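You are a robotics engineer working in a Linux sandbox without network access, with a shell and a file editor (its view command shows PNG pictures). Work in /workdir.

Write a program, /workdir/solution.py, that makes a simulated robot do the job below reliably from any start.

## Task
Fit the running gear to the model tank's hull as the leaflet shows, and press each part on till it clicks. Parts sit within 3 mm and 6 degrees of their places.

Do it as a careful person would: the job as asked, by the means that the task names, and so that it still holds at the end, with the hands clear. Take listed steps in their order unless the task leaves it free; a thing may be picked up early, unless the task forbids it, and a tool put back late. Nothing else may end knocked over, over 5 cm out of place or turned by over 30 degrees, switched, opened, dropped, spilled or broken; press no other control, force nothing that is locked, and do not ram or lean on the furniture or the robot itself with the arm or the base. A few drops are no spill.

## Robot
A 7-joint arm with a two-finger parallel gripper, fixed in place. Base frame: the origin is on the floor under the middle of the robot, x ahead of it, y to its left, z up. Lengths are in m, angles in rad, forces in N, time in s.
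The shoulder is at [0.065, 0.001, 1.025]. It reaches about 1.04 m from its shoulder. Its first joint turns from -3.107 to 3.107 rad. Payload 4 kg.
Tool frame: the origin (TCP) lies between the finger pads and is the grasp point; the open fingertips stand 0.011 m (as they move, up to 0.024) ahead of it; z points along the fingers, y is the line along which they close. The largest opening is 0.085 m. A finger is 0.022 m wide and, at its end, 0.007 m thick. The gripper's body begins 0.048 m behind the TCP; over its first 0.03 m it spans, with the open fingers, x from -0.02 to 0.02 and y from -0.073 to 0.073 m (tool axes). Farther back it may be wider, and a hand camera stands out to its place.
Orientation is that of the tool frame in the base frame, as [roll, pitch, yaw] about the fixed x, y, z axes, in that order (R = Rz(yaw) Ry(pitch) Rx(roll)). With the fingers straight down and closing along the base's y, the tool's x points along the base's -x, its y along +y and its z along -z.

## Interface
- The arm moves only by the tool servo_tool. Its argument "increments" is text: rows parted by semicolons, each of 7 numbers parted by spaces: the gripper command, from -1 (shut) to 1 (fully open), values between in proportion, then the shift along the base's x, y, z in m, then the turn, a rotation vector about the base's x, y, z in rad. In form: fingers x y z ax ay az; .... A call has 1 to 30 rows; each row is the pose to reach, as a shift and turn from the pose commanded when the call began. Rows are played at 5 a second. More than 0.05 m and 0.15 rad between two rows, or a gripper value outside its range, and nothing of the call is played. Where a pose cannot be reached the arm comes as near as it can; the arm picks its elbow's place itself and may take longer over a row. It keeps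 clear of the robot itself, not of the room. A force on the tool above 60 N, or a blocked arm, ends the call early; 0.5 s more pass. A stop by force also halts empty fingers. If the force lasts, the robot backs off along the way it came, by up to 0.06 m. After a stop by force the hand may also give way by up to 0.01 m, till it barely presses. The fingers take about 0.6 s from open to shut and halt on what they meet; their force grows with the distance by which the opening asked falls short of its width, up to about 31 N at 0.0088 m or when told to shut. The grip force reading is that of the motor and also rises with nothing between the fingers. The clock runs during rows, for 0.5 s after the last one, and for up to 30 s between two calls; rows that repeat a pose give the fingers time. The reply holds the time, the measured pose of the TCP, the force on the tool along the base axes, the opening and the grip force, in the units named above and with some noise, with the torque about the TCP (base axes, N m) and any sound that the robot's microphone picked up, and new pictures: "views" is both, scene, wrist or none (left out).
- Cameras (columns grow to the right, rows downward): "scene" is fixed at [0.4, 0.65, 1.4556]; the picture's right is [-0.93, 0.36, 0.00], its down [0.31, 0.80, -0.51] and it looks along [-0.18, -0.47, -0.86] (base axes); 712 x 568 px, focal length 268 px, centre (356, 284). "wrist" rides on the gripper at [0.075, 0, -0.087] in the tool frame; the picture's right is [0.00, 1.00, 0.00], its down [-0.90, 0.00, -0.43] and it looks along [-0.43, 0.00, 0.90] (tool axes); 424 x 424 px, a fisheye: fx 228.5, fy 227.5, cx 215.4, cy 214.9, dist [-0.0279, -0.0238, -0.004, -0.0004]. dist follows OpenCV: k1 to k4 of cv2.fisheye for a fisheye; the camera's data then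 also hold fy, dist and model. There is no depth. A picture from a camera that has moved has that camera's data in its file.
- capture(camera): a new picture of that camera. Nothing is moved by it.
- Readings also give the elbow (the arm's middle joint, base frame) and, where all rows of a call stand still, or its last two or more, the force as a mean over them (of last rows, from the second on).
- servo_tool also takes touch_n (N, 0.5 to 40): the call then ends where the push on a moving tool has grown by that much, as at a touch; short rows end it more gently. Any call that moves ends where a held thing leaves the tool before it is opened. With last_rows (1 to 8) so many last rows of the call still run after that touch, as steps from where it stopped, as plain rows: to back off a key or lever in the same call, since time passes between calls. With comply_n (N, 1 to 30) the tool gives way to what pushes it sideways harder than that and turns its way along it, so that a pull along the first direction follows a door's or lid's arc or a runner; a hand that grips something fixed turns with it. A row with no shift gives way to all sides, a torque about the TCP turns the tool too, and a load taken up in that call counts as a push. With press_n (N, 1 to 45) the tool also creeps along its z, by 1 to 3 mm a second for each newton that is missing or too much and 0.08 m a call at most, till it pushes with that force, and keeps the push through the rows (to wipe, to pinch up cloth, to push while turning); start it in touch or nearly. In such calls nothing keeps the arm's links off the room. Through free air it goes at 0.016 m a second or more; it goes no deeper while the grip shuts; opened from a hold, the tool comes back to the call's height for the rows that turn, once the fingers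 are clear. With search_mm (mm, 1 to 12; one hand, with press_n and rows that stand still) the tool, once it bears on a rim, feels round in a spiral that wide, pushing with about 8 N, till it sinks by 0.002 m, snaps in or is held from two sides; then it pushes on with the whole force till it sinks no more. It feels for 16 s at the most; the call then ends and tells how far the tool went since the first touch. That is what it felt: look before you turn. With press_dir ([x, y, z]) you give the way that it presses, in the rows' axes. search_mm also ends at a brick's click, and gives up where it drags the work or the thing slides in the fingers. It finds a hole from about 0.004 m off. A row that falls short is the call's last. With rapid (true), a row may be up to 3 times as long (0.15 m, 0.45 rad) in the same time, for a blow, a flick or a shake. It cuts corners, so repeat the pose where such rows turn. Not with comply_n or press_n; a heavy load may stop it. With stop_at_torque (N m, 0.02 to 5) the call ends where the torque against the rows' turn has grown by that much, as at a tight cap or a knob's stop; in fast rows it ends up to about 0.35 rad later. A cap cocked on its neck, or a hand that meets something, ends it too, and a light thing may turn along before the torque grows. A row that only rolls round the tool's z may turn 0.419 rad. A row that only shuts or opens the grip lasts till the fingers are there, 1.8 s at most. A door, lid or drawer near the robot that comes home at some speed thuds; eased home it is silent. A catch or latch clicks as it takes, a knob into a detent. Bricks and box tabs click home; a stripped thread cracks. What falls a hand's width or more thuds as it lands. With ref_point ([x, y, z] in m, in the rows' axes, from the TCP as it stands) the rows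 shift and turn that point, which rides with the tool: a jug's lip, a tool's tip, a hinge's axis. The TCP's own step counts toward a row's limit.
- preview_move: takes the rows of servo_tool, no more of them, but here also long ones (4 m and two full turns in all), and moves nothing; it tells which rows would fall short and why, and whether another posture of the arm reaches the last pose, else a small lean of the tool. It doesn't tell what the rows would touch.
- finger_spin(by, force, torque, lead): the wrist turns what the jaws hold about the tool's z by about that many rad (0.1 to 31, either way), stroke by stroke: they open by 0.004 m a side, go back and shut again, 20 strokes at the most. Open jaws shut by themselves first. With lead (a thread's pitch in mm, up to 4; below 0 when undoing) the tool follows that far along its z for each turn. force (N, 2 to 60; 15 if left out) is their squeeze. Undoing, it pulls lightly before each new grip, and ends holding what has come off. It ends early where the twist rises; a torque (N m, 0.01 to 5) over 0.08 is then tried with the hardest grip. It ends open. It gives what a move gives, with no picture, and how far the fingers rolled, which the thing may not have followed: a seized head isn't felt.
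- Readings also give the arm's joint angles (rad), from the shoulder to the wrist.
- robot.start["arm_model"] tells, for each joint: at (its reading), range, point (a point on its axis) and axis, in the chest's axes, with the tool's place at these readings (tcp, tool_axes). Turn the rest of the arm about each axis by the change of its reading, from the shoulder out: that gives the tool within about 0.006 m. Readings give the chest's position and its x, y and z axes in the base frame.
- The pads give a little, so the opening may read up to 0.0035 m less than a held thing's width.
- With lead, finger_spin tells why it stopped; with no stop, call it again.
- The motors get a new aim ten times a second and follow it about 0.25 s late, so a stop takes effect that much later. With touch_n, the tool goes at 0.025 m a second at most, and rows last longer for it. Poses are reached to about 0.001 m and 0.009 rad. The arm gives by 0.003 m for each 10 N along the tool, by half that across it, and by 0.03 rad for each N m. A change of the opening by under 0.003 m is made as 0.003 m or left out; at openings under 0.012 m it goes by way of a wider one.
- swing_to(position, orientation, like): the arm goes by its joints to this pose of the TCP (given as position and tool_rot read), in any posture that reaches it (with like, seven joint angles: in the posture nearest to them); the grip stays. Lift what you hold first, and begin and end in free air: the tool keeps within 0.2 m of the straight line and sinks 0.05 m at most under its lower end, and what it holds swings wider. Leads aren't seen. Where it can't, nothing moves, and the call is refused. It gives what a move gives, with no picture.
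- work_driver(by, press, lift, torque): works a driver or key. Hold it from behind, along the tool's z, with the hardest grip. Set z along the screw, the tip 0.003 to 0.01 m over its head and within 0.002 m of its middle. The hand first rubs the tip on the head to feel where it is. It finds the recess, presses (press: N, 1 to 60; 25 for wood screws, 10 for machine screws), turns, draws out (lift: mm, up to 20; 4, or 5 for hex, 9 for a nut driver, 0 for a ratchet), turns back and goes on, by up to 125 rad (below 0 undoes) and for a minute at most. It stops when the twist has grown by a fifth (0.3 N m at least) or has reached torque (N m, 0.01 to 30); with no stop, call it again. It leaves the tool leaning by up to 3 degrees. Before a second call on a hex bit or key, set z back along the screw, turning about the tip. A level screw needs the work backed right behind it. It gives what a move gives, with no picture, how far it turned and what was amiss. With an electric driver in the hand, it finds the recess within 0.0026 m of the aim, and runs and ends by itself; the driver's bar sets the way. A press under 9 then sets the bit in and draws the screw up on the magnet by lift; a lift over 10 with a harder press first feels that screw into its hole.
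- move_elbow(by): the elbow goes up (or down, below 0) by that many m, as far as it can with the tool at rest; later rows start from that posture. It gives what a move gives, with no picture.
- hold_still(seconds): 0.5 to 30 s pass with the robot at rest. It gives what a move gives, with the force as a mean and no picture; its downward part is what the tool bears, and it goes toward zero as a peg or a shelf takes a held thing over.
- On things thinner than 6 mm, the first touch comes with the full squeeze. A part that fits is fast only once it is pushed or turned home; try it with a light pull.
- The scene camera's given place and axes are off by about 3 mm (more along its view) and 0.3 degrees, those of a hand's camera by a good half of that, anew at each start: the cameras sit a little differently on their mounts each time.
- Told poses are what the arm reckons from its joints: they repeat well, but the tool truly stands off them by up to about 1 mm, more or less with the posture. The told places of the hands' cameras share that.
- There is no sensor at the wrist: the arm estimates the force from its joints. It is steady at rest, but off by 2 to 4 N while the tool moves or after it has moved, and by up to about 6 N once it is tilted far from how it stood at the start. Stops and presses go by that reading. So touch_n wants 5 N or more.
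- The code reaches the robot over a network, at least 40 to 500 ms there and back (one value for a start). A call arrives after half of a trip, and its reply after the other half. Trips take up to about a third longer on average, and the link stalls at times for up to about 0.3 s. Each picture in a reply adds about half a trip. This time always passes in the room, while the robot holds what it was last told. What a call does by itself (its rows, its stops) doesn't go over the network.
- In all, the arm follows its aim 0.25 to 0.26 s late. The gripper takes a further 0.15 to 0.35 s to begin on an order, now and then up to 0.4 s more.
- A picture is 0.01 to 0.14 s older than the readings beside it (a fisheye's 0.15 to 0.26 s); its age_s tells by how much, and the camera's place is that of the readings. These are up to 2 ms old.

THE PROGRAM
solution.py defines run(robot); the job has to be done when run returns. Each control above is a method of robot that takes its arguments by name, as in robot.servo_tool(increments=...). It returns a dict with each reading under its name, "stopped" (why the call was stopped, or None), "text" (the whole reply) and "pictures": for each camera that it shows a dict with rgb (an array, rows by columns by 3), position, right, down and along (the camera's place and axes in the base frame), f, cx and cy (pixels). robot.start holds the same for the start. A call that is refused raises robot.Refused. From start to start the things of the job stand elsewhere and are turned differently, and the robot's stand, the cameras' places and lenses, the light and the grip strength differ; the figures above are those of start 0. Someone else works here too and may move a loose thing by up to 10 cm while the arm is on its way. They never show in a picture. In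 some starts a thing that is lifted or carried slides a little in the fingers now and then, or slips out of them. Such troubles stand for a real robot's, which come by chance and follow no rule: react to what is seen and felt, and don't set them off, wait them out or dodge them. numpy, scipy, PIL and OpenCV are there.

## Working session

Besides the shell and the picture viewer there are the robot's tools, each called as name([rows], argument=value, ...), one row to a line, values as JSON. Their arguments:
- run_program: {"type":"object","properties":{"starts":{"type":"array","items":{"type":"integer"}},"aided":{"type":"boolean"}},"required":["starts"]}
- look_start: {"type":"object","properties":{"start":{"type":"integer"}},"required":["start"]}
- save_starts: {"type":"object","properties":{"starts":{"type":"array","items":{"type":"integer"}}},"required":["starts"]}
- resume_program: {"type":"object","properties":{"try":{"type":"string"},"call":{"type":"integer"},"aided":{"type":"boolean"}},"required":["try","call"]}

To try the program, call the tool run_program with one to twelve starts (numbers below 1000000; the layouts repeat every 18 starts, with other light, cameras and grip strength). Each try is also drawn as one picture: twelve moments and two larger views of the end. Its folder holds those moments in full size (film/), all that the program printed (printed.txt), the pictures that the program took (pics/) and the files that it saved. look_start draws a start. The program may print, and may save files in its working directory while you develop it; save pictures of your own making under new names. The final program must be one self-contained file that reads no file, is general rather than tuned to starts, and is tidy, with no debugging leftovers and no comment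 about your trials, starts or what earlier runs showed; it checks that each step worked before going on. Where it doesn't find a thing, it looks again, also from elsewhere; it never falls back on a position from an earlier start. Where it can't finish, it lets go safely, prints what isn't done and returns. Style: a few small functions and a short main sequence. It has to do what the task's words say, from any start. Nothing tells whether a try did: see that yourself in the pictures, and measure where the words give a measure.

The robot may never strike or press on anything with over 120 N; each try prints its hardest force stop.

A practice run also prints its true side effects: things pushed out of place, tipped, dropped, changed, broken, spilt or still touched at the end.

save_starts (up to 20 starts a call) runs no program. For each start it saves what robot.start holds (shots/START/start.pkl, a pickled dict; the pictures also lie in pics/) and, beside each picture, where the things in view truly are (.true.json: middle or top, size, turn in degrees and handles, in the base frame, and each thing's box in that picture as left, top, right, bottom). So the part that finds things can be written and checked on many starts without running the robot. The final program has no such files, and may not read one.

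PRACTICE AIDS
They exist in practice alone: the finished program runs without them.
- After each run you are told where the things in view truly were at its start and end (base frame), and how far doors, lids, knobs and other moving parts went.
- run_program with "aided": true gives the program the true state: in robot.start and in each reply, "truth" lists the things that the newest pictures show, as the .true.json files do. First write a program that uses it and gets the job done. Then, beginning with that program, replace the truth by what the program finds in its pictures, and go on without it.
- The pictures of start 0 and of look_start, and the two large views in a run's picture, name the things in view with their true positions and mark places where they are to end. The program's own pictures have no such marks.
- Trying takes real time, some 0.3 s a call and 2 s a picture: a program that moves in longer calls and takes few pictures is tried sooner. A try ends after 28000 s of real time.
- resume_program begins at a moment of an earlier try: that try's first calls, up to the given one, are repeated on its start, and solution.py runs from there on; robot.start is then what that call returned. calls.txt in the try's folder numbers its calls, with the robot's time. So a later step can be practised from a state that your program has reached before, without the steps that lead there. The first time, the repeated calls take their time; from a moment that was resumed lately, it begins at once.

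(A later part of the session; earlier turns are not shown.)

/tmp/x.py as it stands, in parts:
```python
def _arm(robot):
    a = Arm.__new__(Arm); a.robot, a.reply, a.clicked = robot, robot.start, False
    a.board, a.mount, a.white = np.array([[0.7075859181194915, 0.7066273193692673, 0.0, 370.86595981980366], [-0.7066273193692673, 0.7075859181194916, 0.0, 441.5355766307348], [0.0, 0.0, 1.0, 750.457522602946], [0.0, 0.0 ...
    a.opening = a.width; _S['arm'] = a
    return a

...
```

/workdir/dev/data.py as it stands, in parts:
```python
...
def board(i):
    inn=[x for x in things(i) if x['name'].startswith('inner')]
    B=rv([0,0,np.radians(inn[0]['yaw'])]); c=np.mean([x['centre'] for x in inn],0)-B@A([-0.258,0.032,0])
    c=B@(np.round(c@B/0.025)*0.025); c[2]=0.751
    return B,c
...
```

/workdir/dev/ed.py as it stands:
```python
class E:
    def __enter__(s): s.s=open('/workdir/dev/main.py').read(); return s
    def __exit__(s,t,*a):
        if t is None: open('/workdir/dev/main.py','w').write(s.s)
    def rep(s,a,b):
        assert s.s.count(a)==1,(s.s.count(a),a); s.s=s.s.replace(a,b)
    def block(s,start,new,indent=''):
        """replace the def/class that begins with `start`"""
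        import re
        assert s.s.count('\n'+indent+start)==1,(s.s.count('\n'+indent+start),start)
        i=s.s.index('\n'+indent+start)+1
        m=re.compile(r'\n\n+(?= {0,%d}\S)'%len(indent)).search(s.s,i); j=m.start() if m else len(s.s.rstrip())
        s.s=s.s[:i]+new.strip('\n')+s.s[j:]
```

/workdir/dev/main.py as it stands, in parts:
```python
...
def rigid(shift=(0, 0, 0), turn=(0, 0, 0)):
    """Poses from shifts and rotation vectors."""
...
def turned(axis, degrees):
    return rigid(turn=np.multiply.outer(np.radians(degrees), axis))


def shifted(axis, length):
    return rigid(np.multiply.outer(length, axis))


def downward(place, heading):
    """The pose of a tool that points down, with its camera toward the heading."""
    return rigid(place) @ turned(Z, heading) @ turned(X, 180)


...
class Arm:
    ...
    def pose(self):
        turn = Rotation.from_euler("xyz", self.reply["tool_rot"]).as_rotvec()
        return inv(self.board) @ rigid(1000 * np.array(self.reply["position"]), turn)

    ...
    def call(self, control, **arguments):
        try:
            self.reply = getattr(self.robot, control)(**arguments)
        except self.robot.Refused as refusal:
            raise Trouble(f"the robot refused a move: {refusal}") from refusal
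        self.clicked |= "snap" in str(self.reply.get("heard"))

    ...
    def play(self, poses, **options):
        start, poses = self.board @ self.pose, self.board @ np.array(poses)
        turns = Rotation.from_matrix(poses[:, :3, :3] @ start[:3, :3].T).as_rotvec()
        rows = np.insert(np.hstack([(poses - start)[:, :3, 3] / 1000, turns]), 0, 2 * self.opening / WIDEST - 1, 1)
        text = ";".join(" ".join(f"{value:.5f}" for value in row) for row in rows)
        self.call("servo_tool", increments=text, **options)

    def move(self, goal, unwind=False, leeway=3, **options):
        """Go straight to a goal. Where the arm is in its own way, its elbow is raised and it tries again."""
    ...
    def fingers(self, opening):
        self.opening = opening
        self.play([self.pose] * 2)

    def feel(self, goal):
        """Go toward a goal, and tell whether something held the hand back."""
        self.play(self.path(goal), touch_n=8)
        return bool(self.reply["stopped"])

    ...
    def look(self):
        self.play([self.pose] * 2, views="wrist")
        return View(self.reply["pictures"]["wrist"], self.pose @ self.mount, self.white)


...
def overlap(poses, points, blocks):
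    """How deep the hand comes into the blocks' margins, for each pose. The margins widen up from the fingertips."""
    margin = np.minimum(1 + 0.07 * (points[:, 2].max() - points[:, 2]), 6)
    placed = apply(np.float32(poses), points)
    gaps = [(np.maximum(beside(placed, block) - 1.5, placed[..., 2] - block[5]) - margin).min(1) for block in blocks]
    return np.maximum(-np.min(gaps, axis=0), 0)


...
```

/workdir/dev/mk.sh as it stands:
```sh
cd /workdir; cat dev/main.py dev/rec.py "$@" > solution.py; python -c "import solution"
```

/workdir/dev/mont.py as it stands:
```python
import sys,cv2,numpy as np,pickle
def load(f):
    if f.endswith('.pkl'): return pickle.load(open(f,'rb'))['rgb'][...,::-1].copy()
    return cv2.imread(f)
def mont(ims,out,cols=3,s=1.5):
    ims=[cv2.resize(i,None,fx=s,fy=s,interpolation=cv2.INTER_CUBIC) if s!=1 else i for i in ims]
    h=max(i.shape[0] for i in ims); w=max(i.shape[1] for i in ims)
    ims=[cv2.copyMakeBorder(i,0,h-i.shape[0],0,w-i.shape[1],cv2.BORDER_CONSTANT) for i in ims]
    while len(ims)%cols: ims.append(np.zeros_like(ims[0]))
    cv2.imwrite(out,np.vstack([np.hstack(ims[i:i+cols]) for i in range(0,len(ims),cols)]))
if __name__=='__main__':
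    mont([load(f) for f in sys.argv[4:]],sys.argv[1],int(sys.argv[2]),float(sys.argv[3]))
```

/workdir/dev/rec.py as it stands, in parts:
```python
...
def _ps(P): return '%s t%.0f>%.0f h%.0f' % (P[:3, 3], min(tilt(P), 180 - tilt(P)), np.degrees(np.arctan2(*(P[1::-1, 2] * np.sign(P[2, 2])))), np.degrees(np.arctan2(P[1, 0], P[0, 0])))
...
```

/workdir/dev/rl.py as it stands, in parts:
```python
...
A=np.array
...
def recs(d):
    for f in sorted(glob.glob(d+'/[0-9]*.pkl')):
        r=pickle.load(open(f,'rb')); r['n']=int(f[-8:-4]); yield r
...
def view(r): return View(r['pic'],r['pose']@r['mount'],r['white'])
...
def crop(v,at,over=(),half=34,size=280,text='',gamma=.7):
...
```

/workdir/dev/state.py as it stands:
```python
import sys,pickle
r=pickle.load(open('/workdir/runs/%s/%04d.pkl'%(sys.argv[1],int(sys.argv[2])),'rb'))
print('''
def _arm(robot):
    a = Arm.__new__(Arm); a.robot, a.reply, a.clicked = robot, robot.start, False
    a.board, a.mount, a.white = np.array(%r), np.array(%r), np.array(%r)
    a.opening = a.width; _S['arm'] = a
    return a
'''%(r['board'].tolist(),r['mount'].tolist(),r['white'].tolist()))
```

```bash
cd /workdir && grep -h "recognise.*idler" runs/00[789]*/log.txt | awk -F'TRUE' '{print $2}' | sort | uniq | sed 's/  */ /g' | tr '\n' ';'; cat > /tmp/s.py <<'EOF'
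from rl import *
ims=[]
for d,n in (('009_start33',208),('009_start33',241),('010_start33',10),('010_start33',22),('010_start33',34)):
    r=min(recs('runs/'+d),key=lambda r:abs(r['n']-n)); ims.append(crop(view(r),A([48,-82,14]),text='%s %d'%(d,r['n']),size=300))
for d,n,at in (('009_start36',238,(244,-27,10)),('009_start36',268,(220,6,10)),('009_start36',335,(166,-10,10)),('009_start36',364,(145,-8,10)),('009_start23',231,(149,-63,10))):
    r=min(recs('runs/'+d),key=lambda r:abs(r['n']-n)); ims.append(crop(view(r),A(at),text='%s %d'%(d,r['n']),size=300,half=42))
mont(ims,'v/a.png',5,1)
EOF
dev/py /tmp/s.py; echo; dev/lg 009_start36 238 243;  dev/lg 009_start36 268 270; dev/lg 009_start23 231 233
```

```text
 [ 28. -148.1 15.5] t3 yaw39; [ 33.6 -109.9 14.5] t4 yaw40; [ 40. -100.7 14.5] t4 yaw43; [ 78.1 -168.6 16.5] t15 yaw-1; [ 90.2 -110.1 6. ] t0 yaw0; [ 132.6 -145.4 3. ] t30 yaw-5; [ 46.4 -84.5 14.5] t2 yaw46; [ 47.8 -81.6 14.5] t0 yaw46; [-101.3 -107.9 6.6] t0 yaw68; [-101.3 -108.7 5.6] t0 yaw68; [-115.1 -136.5 6.4] t0 yaw118; [-138. -128. 6.7] t0 yaw-61; [-162.9 -57.6 6.3] t0 yaw-11; [-166.3 -102.3 6.1] t0 yaw43; [-184.4 -133.9 6.2] t0 yaw-17; [-199. -118.6 6.5] t0 yaw-106; [-199.1 -118.6 6.5] t0 yaw-106; [-220.3 -147.5 2.6] t27 yaw-95; [-221.3 -146.7 3.8] t28 yaw-95; [-259.1 40.6 6.4] t0 yaw135; [-259.7 40.8 5.9] t0 yaw-22; [-259.9 -124.9 6.2] t0 yaw-151; [-283.1 -89.2 5.8] t0 yaw156; [-283.2 -88.1 6.4] t0 yaw155; [-295.8 153.3 0.9] t21 yaw-21; [-304.4 136.4 6.9] t0 yaw-63; [-304.5 136.3 6.8] t0 yaw-62; [-310.8 -69.9 6.5] t0 yaw126; [-337. -75.1 3.4] t29 yaw-177; [-337.1 -74.4 3.4] t29 yaw-177; [-80. -73.9 6. ] t0 yaw10; [155.5 -75.5 5.8] t0 yaw144;
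 #238 468s [239.8 -35.6 54.7] t11>-77 h-7 w44.1/0 f[-0.4 -1.2 1.9] views q [0.2 0.6 -0.9]
shows (0.0) True [243.6 -27.1 13.5] t14>-71 h-178 s0.68 0.79
 #239 470s [240. -31.7 31.5] t14>-71 h-8 w44.1/0 f[0.1 -1.4 0.6] touch_n q [0.1 0.5 -0.9]
 #240 472s [240. -31.5 31.5] t14>-71 h-8 w32.8/31 f[-0.4 -1.5 0.7] q [0.1 0.5 -0.9]
pick (0.9) hold [-0.3 0. 28.2] t0>172 h170
choose (0.0) [137.7 53.9 116.2] t0>-2 h170 cost 0.5 strain 0.3 overlap 0.6
 #241 474s [240.1 -31.6 165.2] t14>-72 h-8 w32.8/31 f[0.2 -0.9 -0.8] q [0.2 0.9 -1.]
 #242 476s [208.1 -5.5 164.8] t9>-71 h45 w0.0/25 f[-1. -2. 0.8] stopped in row 8: the held thing left the tool q [-0. 0.9 -0.4]
put_on TROUBLE the hand fell short of its aim (stopped in row 8: the held thing left the tool)
 #243 477s [207.8 -5. 164.3] t9>-71 h45 w8.1/0 f[-1.4 -1.6 0.6] q [-0. 0.9 -0.4]
 #268 531s [215. 21.6 55.9] t26>93 h1 w44.1/0 f[-1.5 -0.9 0.7] views q [0.2 1.8 -1.3]
shows (0.0) True [218.9 6.5 14.6] t25>91 h-143 s0.67 0.79
 #269 533s [214.6 11.9 34.8] t25>90 h-0 w44.1/0 f[-0.1 -1.2 0.5] touch_n q [0.2 1.7 -1.3]
 #270 536s [214.8 14.8 39.5] t25>91 h0 w8.4/31 f[2.2 1.6 6.3] q [0.2 1.7 -1.3]
pick TROUBLE the fingers missed it
 #231 439s [157.1 -59.2 56.] t18>26 h-23 w43.9/0 f[-1. 2.1 -1.] views q [0.7 1.1 -0.9]
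shows (0.0) True [148.7 -63.1 13.1] t13>68 h-161 s0.60 0.75
 #232 441s [150.5 -63.3 33.5] t18>25 h-23 w43.9/0 f[-0.8 2.4 1.] touch_n q [0.6 1. -0.9]
 #233 443s [150.2 -62.5 39.6] t18>25 h-22 w21.6/22 f[-4. 2. 19.6] q [0.6 1.1 -0.9]
pick TROUBLE the fingers missed it
```

View /workdir/v/a.png

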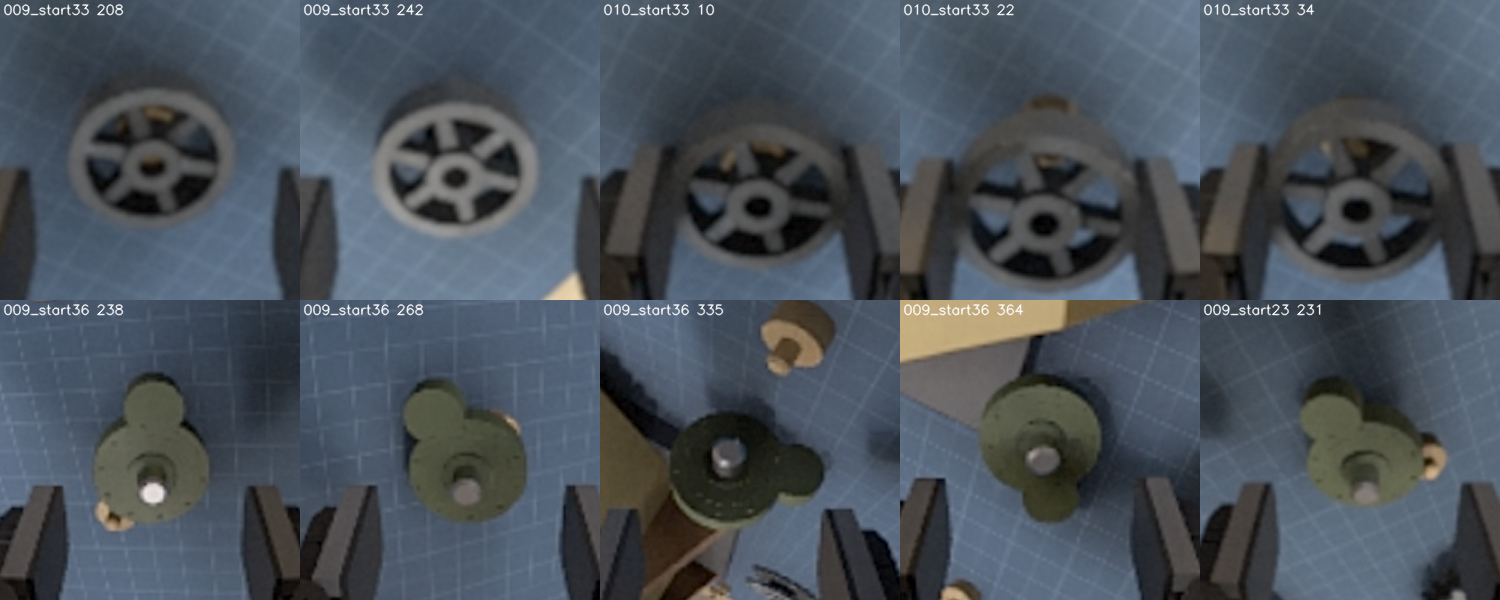

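```bash
cd /workdir
python dev/state.py 009_start33 208 > /tmp/x.py; cat >> /tmp/x.py <<'EOF'
def run(robot):
    a = _arm(robot)
    g = rigid((48.0, -81.6, 33)) @ downward((0, 0, 0), -150)
    a.move(g, touch_n=8); a.move(g); a.fingers(0); g = a.pose
    def rep(n): print(n, _ps(a.pose), a.reply['ft_force'], a.reply['torque'], (a.reply['stopped'] or '')[:40], a.reply.get('heard'))
    rep('grip')
    a.play([shifted(Z, 15) @ g], touch_n=8); rep('feel')
    c = rigid(g[:3, 3] - 20 * Z)
    for name, ax, amp in (('twist', Z, 15), ('rock y', g[:3, 1], 3), ('rock x', g[:3, 0], 2), ('rock x', g[:3, 0], 4)):
        for s in (1, -1, 0):
            a.play([shifted(Z, 2.5) @ c @ turned(ax, amp * s / 2) @ inv(c) @ g] * 1 + [shifted(Z, 2.5) @ c @ turned(ax, amp * s) @ inv(c) @ g] * 2, rapid=True); rep(name)
        a.look(); print([(t['centre'], t['tilt']) for t in a.reply['truth'] if 'idler' in t['name'] or 'board' in t['name']])
        a.play([shifted(Z, 15) @ g], touch_n=8); rep('feel')
        if not a.reply['stopped']: break
        a.play([g] * 2)
    a.look(); print([(t['centre'], t['tilt']) for t in a.reply['truth'] if 'idler' in t['name'] or 'board' in t['name']])
EOF
sh dev/mk.sh /tmp/x.py
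```

```text
(no output)
```

resume_program(try="009_start33", call=208, aided=true)

```text
start 33: the program ran to its end; ended at 400 s after 29 calls; force stops 0; side effects: tk idler is still touched; picture: runs/011_start33/film.png
truly, at the start (base frame, m): inner road wheel middle [0.264, 0.646, 0.763], turned -45.0 degrees; outer road wheel middle [0.598, 0.368, 0.759], turned -108.0 degrees; inner road wheel middle [0.216, 0.705, 0.763], turned -45.0 degrees; outer road wheel middle [0.664, 0.243, 0.754], turned 53.0 degrees; inner road wheel middle [0.207, 0.589, 0.763], turned -45.0 degrees; outer road wheel middle [0.381, 0.24, 0.759], turned 19.0 degrees; inner road wheel middle [0.159, 0.648, 0.763], turned -45.0 degrees; outer road wheel middle [0.594, 0.176, 0.755], turned 145.0 degrees; idler wheel middle [0.347, 0.35, 0.765], turned 1.0 degrees; final drive housing middle [0.117, 0.548, 0.761], turned -58.0 degrees; drive sprocket middle [0.471, 0.175, 0.761], turned -162.0 degrees; sprocket hub cover middle [0.485, 0.286, 0.757], turned 63.0 degrees; tank hull middle [0.404, 0.474, 0.809], turned -45.0 degrees; tank project board middle [0.371, 0.442, 0.752], turned -45.0 degrees
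truly, at the end (base frame, m): outer road wheel middle [0.448, 0.391, 0.868], turned 73.0 degrees; inner road wheel middle [0.389, 0.45, 0.852], turned -110.0 degrees; inner road wheel middle [0.429, 0.41, 0.852], turned -55.0 degrees; outer road wheel middle [0.409, 0.43, 0.868], turned 160.0 degrees; idler wheel middle [0.347, 0.35, 0.765], turned 4.0 degrees; final drive housing middle [0.117, 0.548, 0.761], turned -58.0 degrees; drive sprocket middle [0.471, 0.175, 0.761], turned -162.0 degrees; sprocket hub cover middle [0.485, 0.286, 0.757], turned 63.0 degrees; tank project board middle [0.371, 0.442, 0.752], turned -45.0 degrees; tank hull middle [0.404, 0.475, 0.809], turned -45.0 degrees; tank leaflet middle [0.585, 0.706, 0.873], turned -27.0 degrees
grip [ 47.7 -81.8  33.8] t0>-89 h-150 [1.6, -0.5, -0.5] [0.04, 0.23, 0.07]  None
feel [ 47.6 -81.8  33.8] t0>-89 h-150 [1.6, -0.6, -0.5] [0.05, 0.25, 0.06] stopped in row 1: the force on the tool  None
twist [ 47.7 -81.6  34.1] t0>135 h-135 [0.5, 0.4, -6.4] [0.01, 0.09, 0.2]  None
twist [ 47.  -81.8  35.1] t0>-13 h-165 [-0.9, 1.5, -11.2] [0.07, 0.42, -0.1]  None
twist [ 48.1 -81.8  36.3] t0>-59 h-149 [-3.3, 0.1, -11.3] [0.17, -0.08, 0.05]  None
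[([0.347, 0.35, 0.765], 1), ([0.371, 0.442, 0.752], 0)]
feel [ 48.2 -81.8  36.3] t0>-59 h-149 [-2.0, -1.8, -3.6] [0.03, 0.16, -0.05] stopped in row 1: the force on the tool  None
rock y [ 49.1 -80.9  36.1] t3>27 h-150 [-2.9, -1.6, 2.0] [-0.03, -0.07, 0.11]  None
rock y [ 47.1 -82.2  36.1] t3>-144 h-150 [-0.3, -1.2, 2.2] [-0.18, 0.09, 0.11]  None
rock y [ 48.1 -81.6  36.1] t1>-141 h-150 [0.7, -1.8, 2.2] [-0.1, -0.12, 0.0]  None
[([0.347, 0.35, 0.765], 1), ([0.371, 0.442, 0.752], 0)]
feel [ 48.1 -81.6  36.1] t0>-138 h-150 [0.9, -0.5, -0.9] [-0.27, -0.05, 0.04] stopped in row 1: the force on the tool  None
rock x [ 47.7 -80.6  36. ] t2>127 h-150 [2.2, -2.2, 4.1] [0.01, -0.15, 0.08]  None
rock x [ 48.4 -82.3  35.7] t2>-64 h-150 [3.6, -1.2, 4.0] [-0.42, -0.06, 0.11]  None
rock x [ 48.1 -81.6  35.7] t0>-77 h-150 [4.0, -1.7, 1.8] [-0.21, -0.09, 0.07]  None
[([0.347, 0.35, 0.765], 1), ([0.371, 0.442, 0.752], 0)]
feel [ 48.1 -81.5  35.7] t0>-79 h-150 [0.0, 0.7, 0.2] [-0.24, 0.03, 0.07] stopped in row 1: the force on the tool  None
rock x [ 47.3 -80.1  35.6] t4>120 h-150 [2.5, 0.1, 1.6] [0.21, 0.04, 0.09]  None
rock x [ 48.6 -82.8  35.7] t3>-66 h-150 [3.7, 1.3, -1.1] [-0.1, -0.07, 0.14]  None
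rock x [ 47.9 -81.6  35.7] t1>-76 h-150 [4.0, 0.0, 0.1] [-0.08, -0.14, -0.14]  None
[([0.347, 0.35, 0.765], 1), ([0.371, 0.442, 0.752], 0)]
feel [ 47.9 -81.6  35.8] t1>-71 h-150 [2.7, 0.1, 0.3] [-0.06, -0.1, -0.16] stopped in row 1: the force on the tool  None
[([0.347, 0.35, 0.765], 1), ([0.371, 0.442, 0.752], 0)]
```

```bash
cd /workdir && python dev/state.py 009_start33 208 > /tmp/x.py; cat >> /tmp/x.py <<'EOF'
def run(robot):
    a = _arm(robot)
    g = rigid((48.0, -81.6, 32)) @ downward((0, 0, 0), -150)
    a.move(g, touch_n=8); a.move(g); a.fingers(0)
    def rep(n): print(n, a.pose[:3, 3], a.board[:3, :3].T @ a.reply['ft_force'], (a.reply['stopped'] or '')[:7], a.reply.get('heard'))
    rep('grip')
    for dx, dy in [(0, 0), (0.7, 0), (0, 0.7), (-0.7, 0), (0, -0.7), (1.5, 0), (0, 1.5), (-1.5, 0), (0, -1.5)]:
        a.play([rigid((dx, dy, -0.5)) @ g] * 3); rep((dx, dy))
        a.play([rigid((dx, dy, 3)) @ g] * 3); rep('   pull')
        if a.reply['ft_force'][2] > -5:
            a.play([rigid((dx, dy, 15)) @ g], touch_n=8); rep('   feel')
            if not a.reply['stopped']: break
    a.look(); print([(t['centre'], t['tilt']) for t in a.reply['truth'] if 'idler' in t['name'] or 'board' in t['name']])
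    print([t for t in a.reply['truth'] if 'idler' in t['name']])
EOF
sh dev/mk.sh /tmp/x.py
```

```text
(no output)
```

resume_program(try="009_start33", call=208, aided=true)

```text
start 33: the program ran to its end; ended at 394 s after 22 calls; force stops 0; side effects: tk idler is still touched; picture: runs/012_start33/film.png
truly, at the start (base frame, m): inner road wheel middle [0.264, 0.646, 0.763], turned -45.0 degrees; outer road wheel middle [0.598, 0.368, 0.759], turned -108.0 degrees; inner road wheel middle [0.216, 0.705, 0.763], turned -45.0 degrees; outer road wheel middle [0.664, 0.243, 0.754], turned 53.0 degrees; inner road wheel middle [0.207, 0.589, 0.763], turned -45.0 degrees; outer road wheel middle [0.381, 0.24, 0.759], turned 19.0 degrees; inner road wheel middle [0.159, 0.648, 0.763], turned -45.0 degrees; outer road wheel middle [0.594, 0.176, 0.755], turned 145.0 degrees; idler wheel middle [0.347, 0.35, 0.765], turned 1.0 degrees; final drive housing middle [0.117, 0.548, 0.761], turned -58.0 degrees; drive sprocket middle [0.471, 0.175, 0.761], turned -162.0 degrees; sprocket hub cover middle [0.485, 0.286, 0.757], turned 63.0 degrees; tank hull middle [0.404, 0.474, 0.809], turned -45.0 degrees; tank project board middle [0.371, 0.442, 0.752], turned -45.0 degrees
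truly, at the end (base frame, m): outer road wheel middle [0.448, 0.39, 0.868], turned 73.0 degrees; inner road wheel middle [0.389, 0.45, 0.852], turned -110.0 degrees; inner road wheel middle [0.428, 0.41, 0.852], turned -55.0 degrees; outer road wheel middle [0.409, 0.43, 0.868], turned 160.0 degrees; idler wheel middle [0.347, 0.35, 0.766], turned 1.0 degrees; final drive housing middle [0.117, 0.548, 0.761], turned -58.0 degrees; drive sprocket middle [0.471, 0.175, 0.761], turned -162.0 degrees; sprocket hub cover middle [0.485, 0.286, 0.757], turned 63.0 degrees; tank project board middle [0.371, 0.442, 0.752], turned -45.0 degrees; tank hull middle [0.404, 0.475, 0.809], turned -45.0 degrees; tank leaflet middle [0.585, 0.706, 0.873], turned -27.0 degrees
grip [ 48.4 -81.1  32.5] [ 1.2  0.5 -0.7]  None
(0, 0) [ 48.4 -81.4  32.2] [2.8 1.7 1.4]  None
   pull [ 48.2 -81.2  32.2] [ 2.   3.5 -5. ]  None
(0.7, 0) [ 48.3 -81.4  32.3] [ 2.   2.7 -2.3]  None
   pull [ 48.3 -81.3  32.4] [ 0.8  4.3 -8.5]  None
(0, 0.7) [ 48.4 -81.4  32.4] [ 0.6  3.5 -5.3]  None
   pull [ 48.3 -81.3  32.5] [ 1.4  3.7 -9. ]  None
(-0.7, 0) [ 48.3 -81.3  32.7] [ 1.5  3.  -6.9]  None
   pull [ 48.3 -81.3  33.1] [  3.1   4.2 -10.8]  None
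(0, -0.7) [ 48.3 -81.4  33.2] [ 3.4  5.4 -9.3]  None
   pull [ 48.3 -81.4  33.4] [  4.5   7.6 -12.2]  None
(1.5, 0) [ 48.4 -81.5  33.5] [ 2.6  6.3 -8.1]  None
   pull [ 48.4 -81.4  33.6] [  1.6   8.3 -11. ]  None
(0, 1.5) [ 48.5 -81.5  33.6] [ 2.   5.1 -6.1]  None
   pull [ 48.5 -81.4  33.7] [ 1.9  3.7 -9.3]  None
(-1.5, 0) [ 48.4 -81.6  33.8] [ 5.1  3.2 -3.5]  None
   pull [ 48.3 -81.4  33.9] [ 8.   2.6 -5.3]  None
(0, -1.5) [ 48.5 -81.6  33.9] [ 9.3  4.8 -2.7]  None
   pull [ 48.3 -81.7  34. ] [ 9.6  8.1 -5.5]  None
[([0.347, 0.35, 0.766], 1), ([0.371, 0.442, 0.752], 0)]
[{'name': 'idler wheel', 'centre': [0.347, 0.35, 0.766], 'size': [0.037, 0.037, 0.012], 'yaw': 1.0, 'tilt': 1, 'foot_top_z': [0.76, 0.773]}]
```

```bash
cd /workdir && python dev/state.py 009_start33 208 > /tmp/x.py; cat >> /tmp/x.py <<'EOF'
def run(robot):
    a = _arm(robot)
    g = rigid((48.0, -81.6, 26)) @ downward((0, 0, 0), -150)
    a.move(g, touch_n=8); a.move(g); a.fingers(0)
    def rep(n):
        h = a.reply.get('heard'); a.look()
        print(n, a.reply['clock'], a.pose[:3, 3], a.board[:3, :3].T @ a.reply['ft_force'], h, [(t['foot_top_z'], t['centre'][2], t['tilt'], t['yaw']) for t in a.reply['truth'] if 'idler' in t['name'] or 'board' in t['name']])
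    rep('grip')
    a.play([shifted(Z, 5) @ a.pose] * 3); rep('pull')
    for k in range(3):
        a.call('hold_still', seconds=6); rep('wait')
    for k in range(3):
        p = a.pose
        a.play([p @ turned(Z, 7 * s) for s in (1, 2, 3, 4, 5, 6, 5, 4, 3, 2, 1, 0, -1, -2, -3, -4, -5, -6, -5, -4, -3, -2, -1, 0)]); rep('twist')
        a.play([shifted(Z, (16 + a.reply['ft_force'][2]) * .3) @ a.pose] * 3); rep('pull')
    print(a.feel(shifted(Z, 15) @ a.pose)); rep('end')
EOF
sh dev/mk.sh /tmp/x.py; dev/lg 009_start6 34 47
```

```text
 #34 70s [-104.7 18.5 126.9] t3>-7 h0 w43.3/30 f[0.4 -0.4 -0.6] touch_n stopped in row 1: touch q [0.3 1.1 -1.6]
 #35 72s [-104.7 18.5 126.8] t3>-10 h0 w43.3/31 f[-1.6 -4. 11.6] PRESS q [0.3 1.1 -1.6]
 #36 74s [-104.9 17.8 121.5] t3>-30 h0 w43.3/31 f[0.3 -0.2 2.4] PRESS search_mm stopped in row 7: it sank and bears again, or is held from two sides [-0.0008, -0.0003, -0.0056] q [0.3 1. -1.
put_on (0.1) None
 #37 76s [-105.2 17.8 117.3] t3>-31 h0 w43.7/30 f[-2.7 -5.2 20.] PRESS snap q [0.3 1. -1.6]
 #38 78s [-105.2 17.8 117.3] t3>-31 h0 w52.3/0 f[0.8 -0.7 0.] q [0.3 1. -1.6]
press_home (0.0) None
fit (1.6) None
 #39 79s [-104.6 17.8 153.] t3>-32 h0 w52.3/0 f[0.8 -0.7 0.1] q [0.3 1.1 -1.6]
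 #40 80s move_ [-104.8 17.8 152.4] t3>-30 h0 w52.3/0 f[0.8 -0.8 0.] by q [0.3 1.1 -1.6]
 #41 80s [-105.6 18.1 164.7] t3>-30 h0 w52.3/0 f[0.4 -0.7 -0.7] q [0.3 1.1 -1.6]
 #42 82s [-182.4 67.6 164.9] t0>132 h0 w85.0/0 f[0.2 -1.2 -1.1] q [0.3 1.4 -1.8]
 #43 82s [-182.4 67.6 165.8] t0>110 h0 w85.0/0 f[0. -1.4 -1.2] views q [0.3 1.4 -1.8]
 #44 84s [-343.9 135.1 164.1] t16>-60 h1 w85.0/0 f[0.5 -1.8 -0.3] q [0.3 1.3 -2.]
 #45 85s [-343.8 135.1 164.8] t16>-60 h1 w85.0/0 f[0.4 -1.4 -0.5] views q [0.3 1.3 -2.]
 #46 87s [-342.6 -32.4 165.5] t0>90 h0 w85.0/0 f[0.8 0.3 -0.1] q [0.3 1.4 -2.1]
 #47 88s [-342.3 -31.9 165.2] t0>141 h0 w85.0/0 f[1. 0.3 -0.2] views q [0.3 1.4 -2.1]
recognise (1.1) inner road wheel [-220.3 68. 12.6] t1>75 h45 s0.66 TRUE [-220. 68.1 11.8] t0 yaw-0
shows (0.0) True [-220.3 68. 12.6] t1>75 h45 s0.66 0.71
choose (0.0) [-220.1 68.4 31.7] t1>75 h15 cost 0.0 strain 0.1 overlap 0.0
```

resume_program(try="009_start33", call=208, aided=true)

```text
start 33: the program ran to its end; ended at 427 s after 26 calls; force stops 0; side effects: tk idler is still touched; picture: runs/013_start33/film.png
truly, at the start (base frame, m): inner road wheel middle [0.264, 0.646, 0.763], turned -45.0 degrees; outer road wheel middle [0.598, 0.368, 0.759], turned -108.0 degrees; inner road wheel middle [0.216, 0.705, 0.763], turned -45.0 degrees; outer road wheel middle [0.664, 0.243, 0.754], turned 53.0 degrees; inner road wheel middle [0.207, 0.589, 0.763], turned -45.0 degrees; outer road wheel middle [0.381, 0.24, 0.759], turned 19.0 degrees; inner road wheel middle [0.159, 0.648, 0.763], turned -45.0 degrees; outer road wheel middle [0.594, 0.176, 0.755], turned 145.0 degrees; idler wheel middle [0.347, 0.35, 0.765], turned 1.0 degrees; final drive housing middle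 [0.117, 0.548, 0.761], turned -58.0 degrees; drive sprocket middle [0.471, 0.175, 0.761], turned -162.0 degrees; sprocket hub cover middle [0.485, 0.286, 0.757], turned 63.0 degrees; tank hull middle [0.404, 0.474, 0.809], turned -45.0 degrees; tank project board middle [0.371, 0.442, 0.752], turned -45.0 degrees
truly, at the end (base frame, m): inner road wheel middle [0.349, 0.489, 0.852], turned -55.0 degrees; outer road wheel middle [0.448, 0.39, 0.868], turned 73.0 degrees; inner road wheel middle [0.389, 0.45, 0.852], turned -110.0 degrees; outer road wheel middle [0.369, 0.47, 0.868], turned 44.0 degrees; inner road wheel middle [0.429, 0.41, 0.852], turned -55.0 degrees; outer road wheel middle [0.409, 0.43, 0.868], turned 160.0 degrees; idler wheel middle [0.347, 0.35, 0.797], turned 0.0 degrees; final drive housing middle [0.117, 0.548, 0.761], turned -58.0 degrees; drive sprocket middle [0.471, 0.175, 0.761], turned -162.0 degrees; sprocket hub cover middle [0.485, 0.286, 0.757], turned 63.0 degrees; tank project board middle [0.371, 0.442, 0.752], turned -45.0 degrees; tank hull middle [0.404, 0.475, 0.809], turned -45.0 degrees; tank leaflet middle [0.585, 0.706, 0.873], turned -27.0 degrees
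grip 372.6 [ 47.7 -81.4  25.7] [-0.9 -2.3 -0.2] None [([0.759, 0.771], 0.765, 0, 1.0), ([0.74, 0.764], 0.752, 0, -45.0)]
pull 374.8 [ 47.8 -81.5  25.9] [ -0.4   1.8 -11.6] None [([0.759, 0.771], 0.765, 0, 1.0), ([0.74, 0.764], 0.752, 0, -45.0)]
wait 382.4 [ 47.9 -81.6  27.1] [  0.7  -0.6 -12.6] None [([0.76, 0.772], 0.766, 0, 1.0), ([0.74, 0.764], 0.752, 0, -45.0)]
wait 390.0 [ 47.9 -81.5  28. ] [ 0.9 -0.5 -9.8] None [([0.761, 0.773], 0.767, 0, 1.0), ([0.74, 0.764], 0.752, 0, -45.0)]
wait 397.6 [ 47.8 -81.8  28.7] [ 0.9 -0.5 -7.6] None [([0.762, 0.774], 0.768, 0, 1.0), ([0.74, 0.764], 0.752, 0, -45.0)]
twist 404.1 [ 48.4 -81.3  29.9] [-0.  -1.  -3.5] None [([0.762, 0.775], 0.768, 1, 0.0), ([0.74, 0.764], 0.752, 0, -45.0)]
pull 407.8 [ 48.5 -81.1  34.5] [ 0.2 -0.6  1.2] None [([0.766, 0.779], 0.773, 2, 0.0), ([0.74, 0.764], 0.752, 0, -45.0)]
twist 414.2 [ 48.7 -81.6  34.2] [-0.8 -1.5 -2.5] None [([0.766, 0.779], 0.772, 2, 0.0), ([0.74, 0.764], 0.752, 0, -45.0)]
pull 416.4 [ 48.6 -82.   38.4] [-0.3 -1.3 -2.7] None [([0.77, 0.783], 0.776, 2, 0.0), ([0.74, 0.764], 0.752, 0, -45.0)]
twist 422.8 [ 48.3 -81.6  38.3] [-0.5  0.6 -0.7] None [([0.77, 0.783], 0.776, 2, 0.0), ([0.74, 0.764], 0.752, 0, -45.0)]
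pull 425.0 [ 48.2 -81.8  43. ] [-0.6  0.5 -1.1] None [([0.774, 0.788], 0.781, 2, 0.0), ([0.74, 0.764], 0.752, 0, -45.0)]
False
end 427.3 [ 48.7 -81.6  58.4] [-0.1 -0.4  0.3] None [([0.79, 0.803], 0.797, 2, 0.0), ([0.74, 0.764], 0.752, 0, -45.0)]
```

```bash
cd /workdir && ls dev runs | head -120
```

```text
dev:
cal_grid.pkl
cal_true.pkl
cam.py
data.py
e1.py
e2.py
e3.py
ed.py
lg
lib0.py
lib1.py
main.py
main_v1.py
main_v2.py
mk.sh
mont.py
p1_vision.py
p2_parts.py
picks.py
py
rec.py
rl.py
sets.py
show.py
state.py

runs:
002_start8
003_start9
004_start9
005_start11
005_start14
005_start2
005_start7
006_start1
006_start10
006_start12
006_start13
006_start15
006_start16
006_start2
006_start3
006_start4
006_start5
006_start6
006_start9
007_start0
007_start17
007_start8
008_start10
008_start11
008_start12
008_start13
008_start14
008_start16
008_start2
008_start3
008_start4
008_start6
008_start7
008_start9
009_start16
009_start19
009_start23
009_start27
009_start3
009_start31
009_start33
009_start36
009_start6
009_start7
010_start33
011_start33
012_start33
013_start33
```

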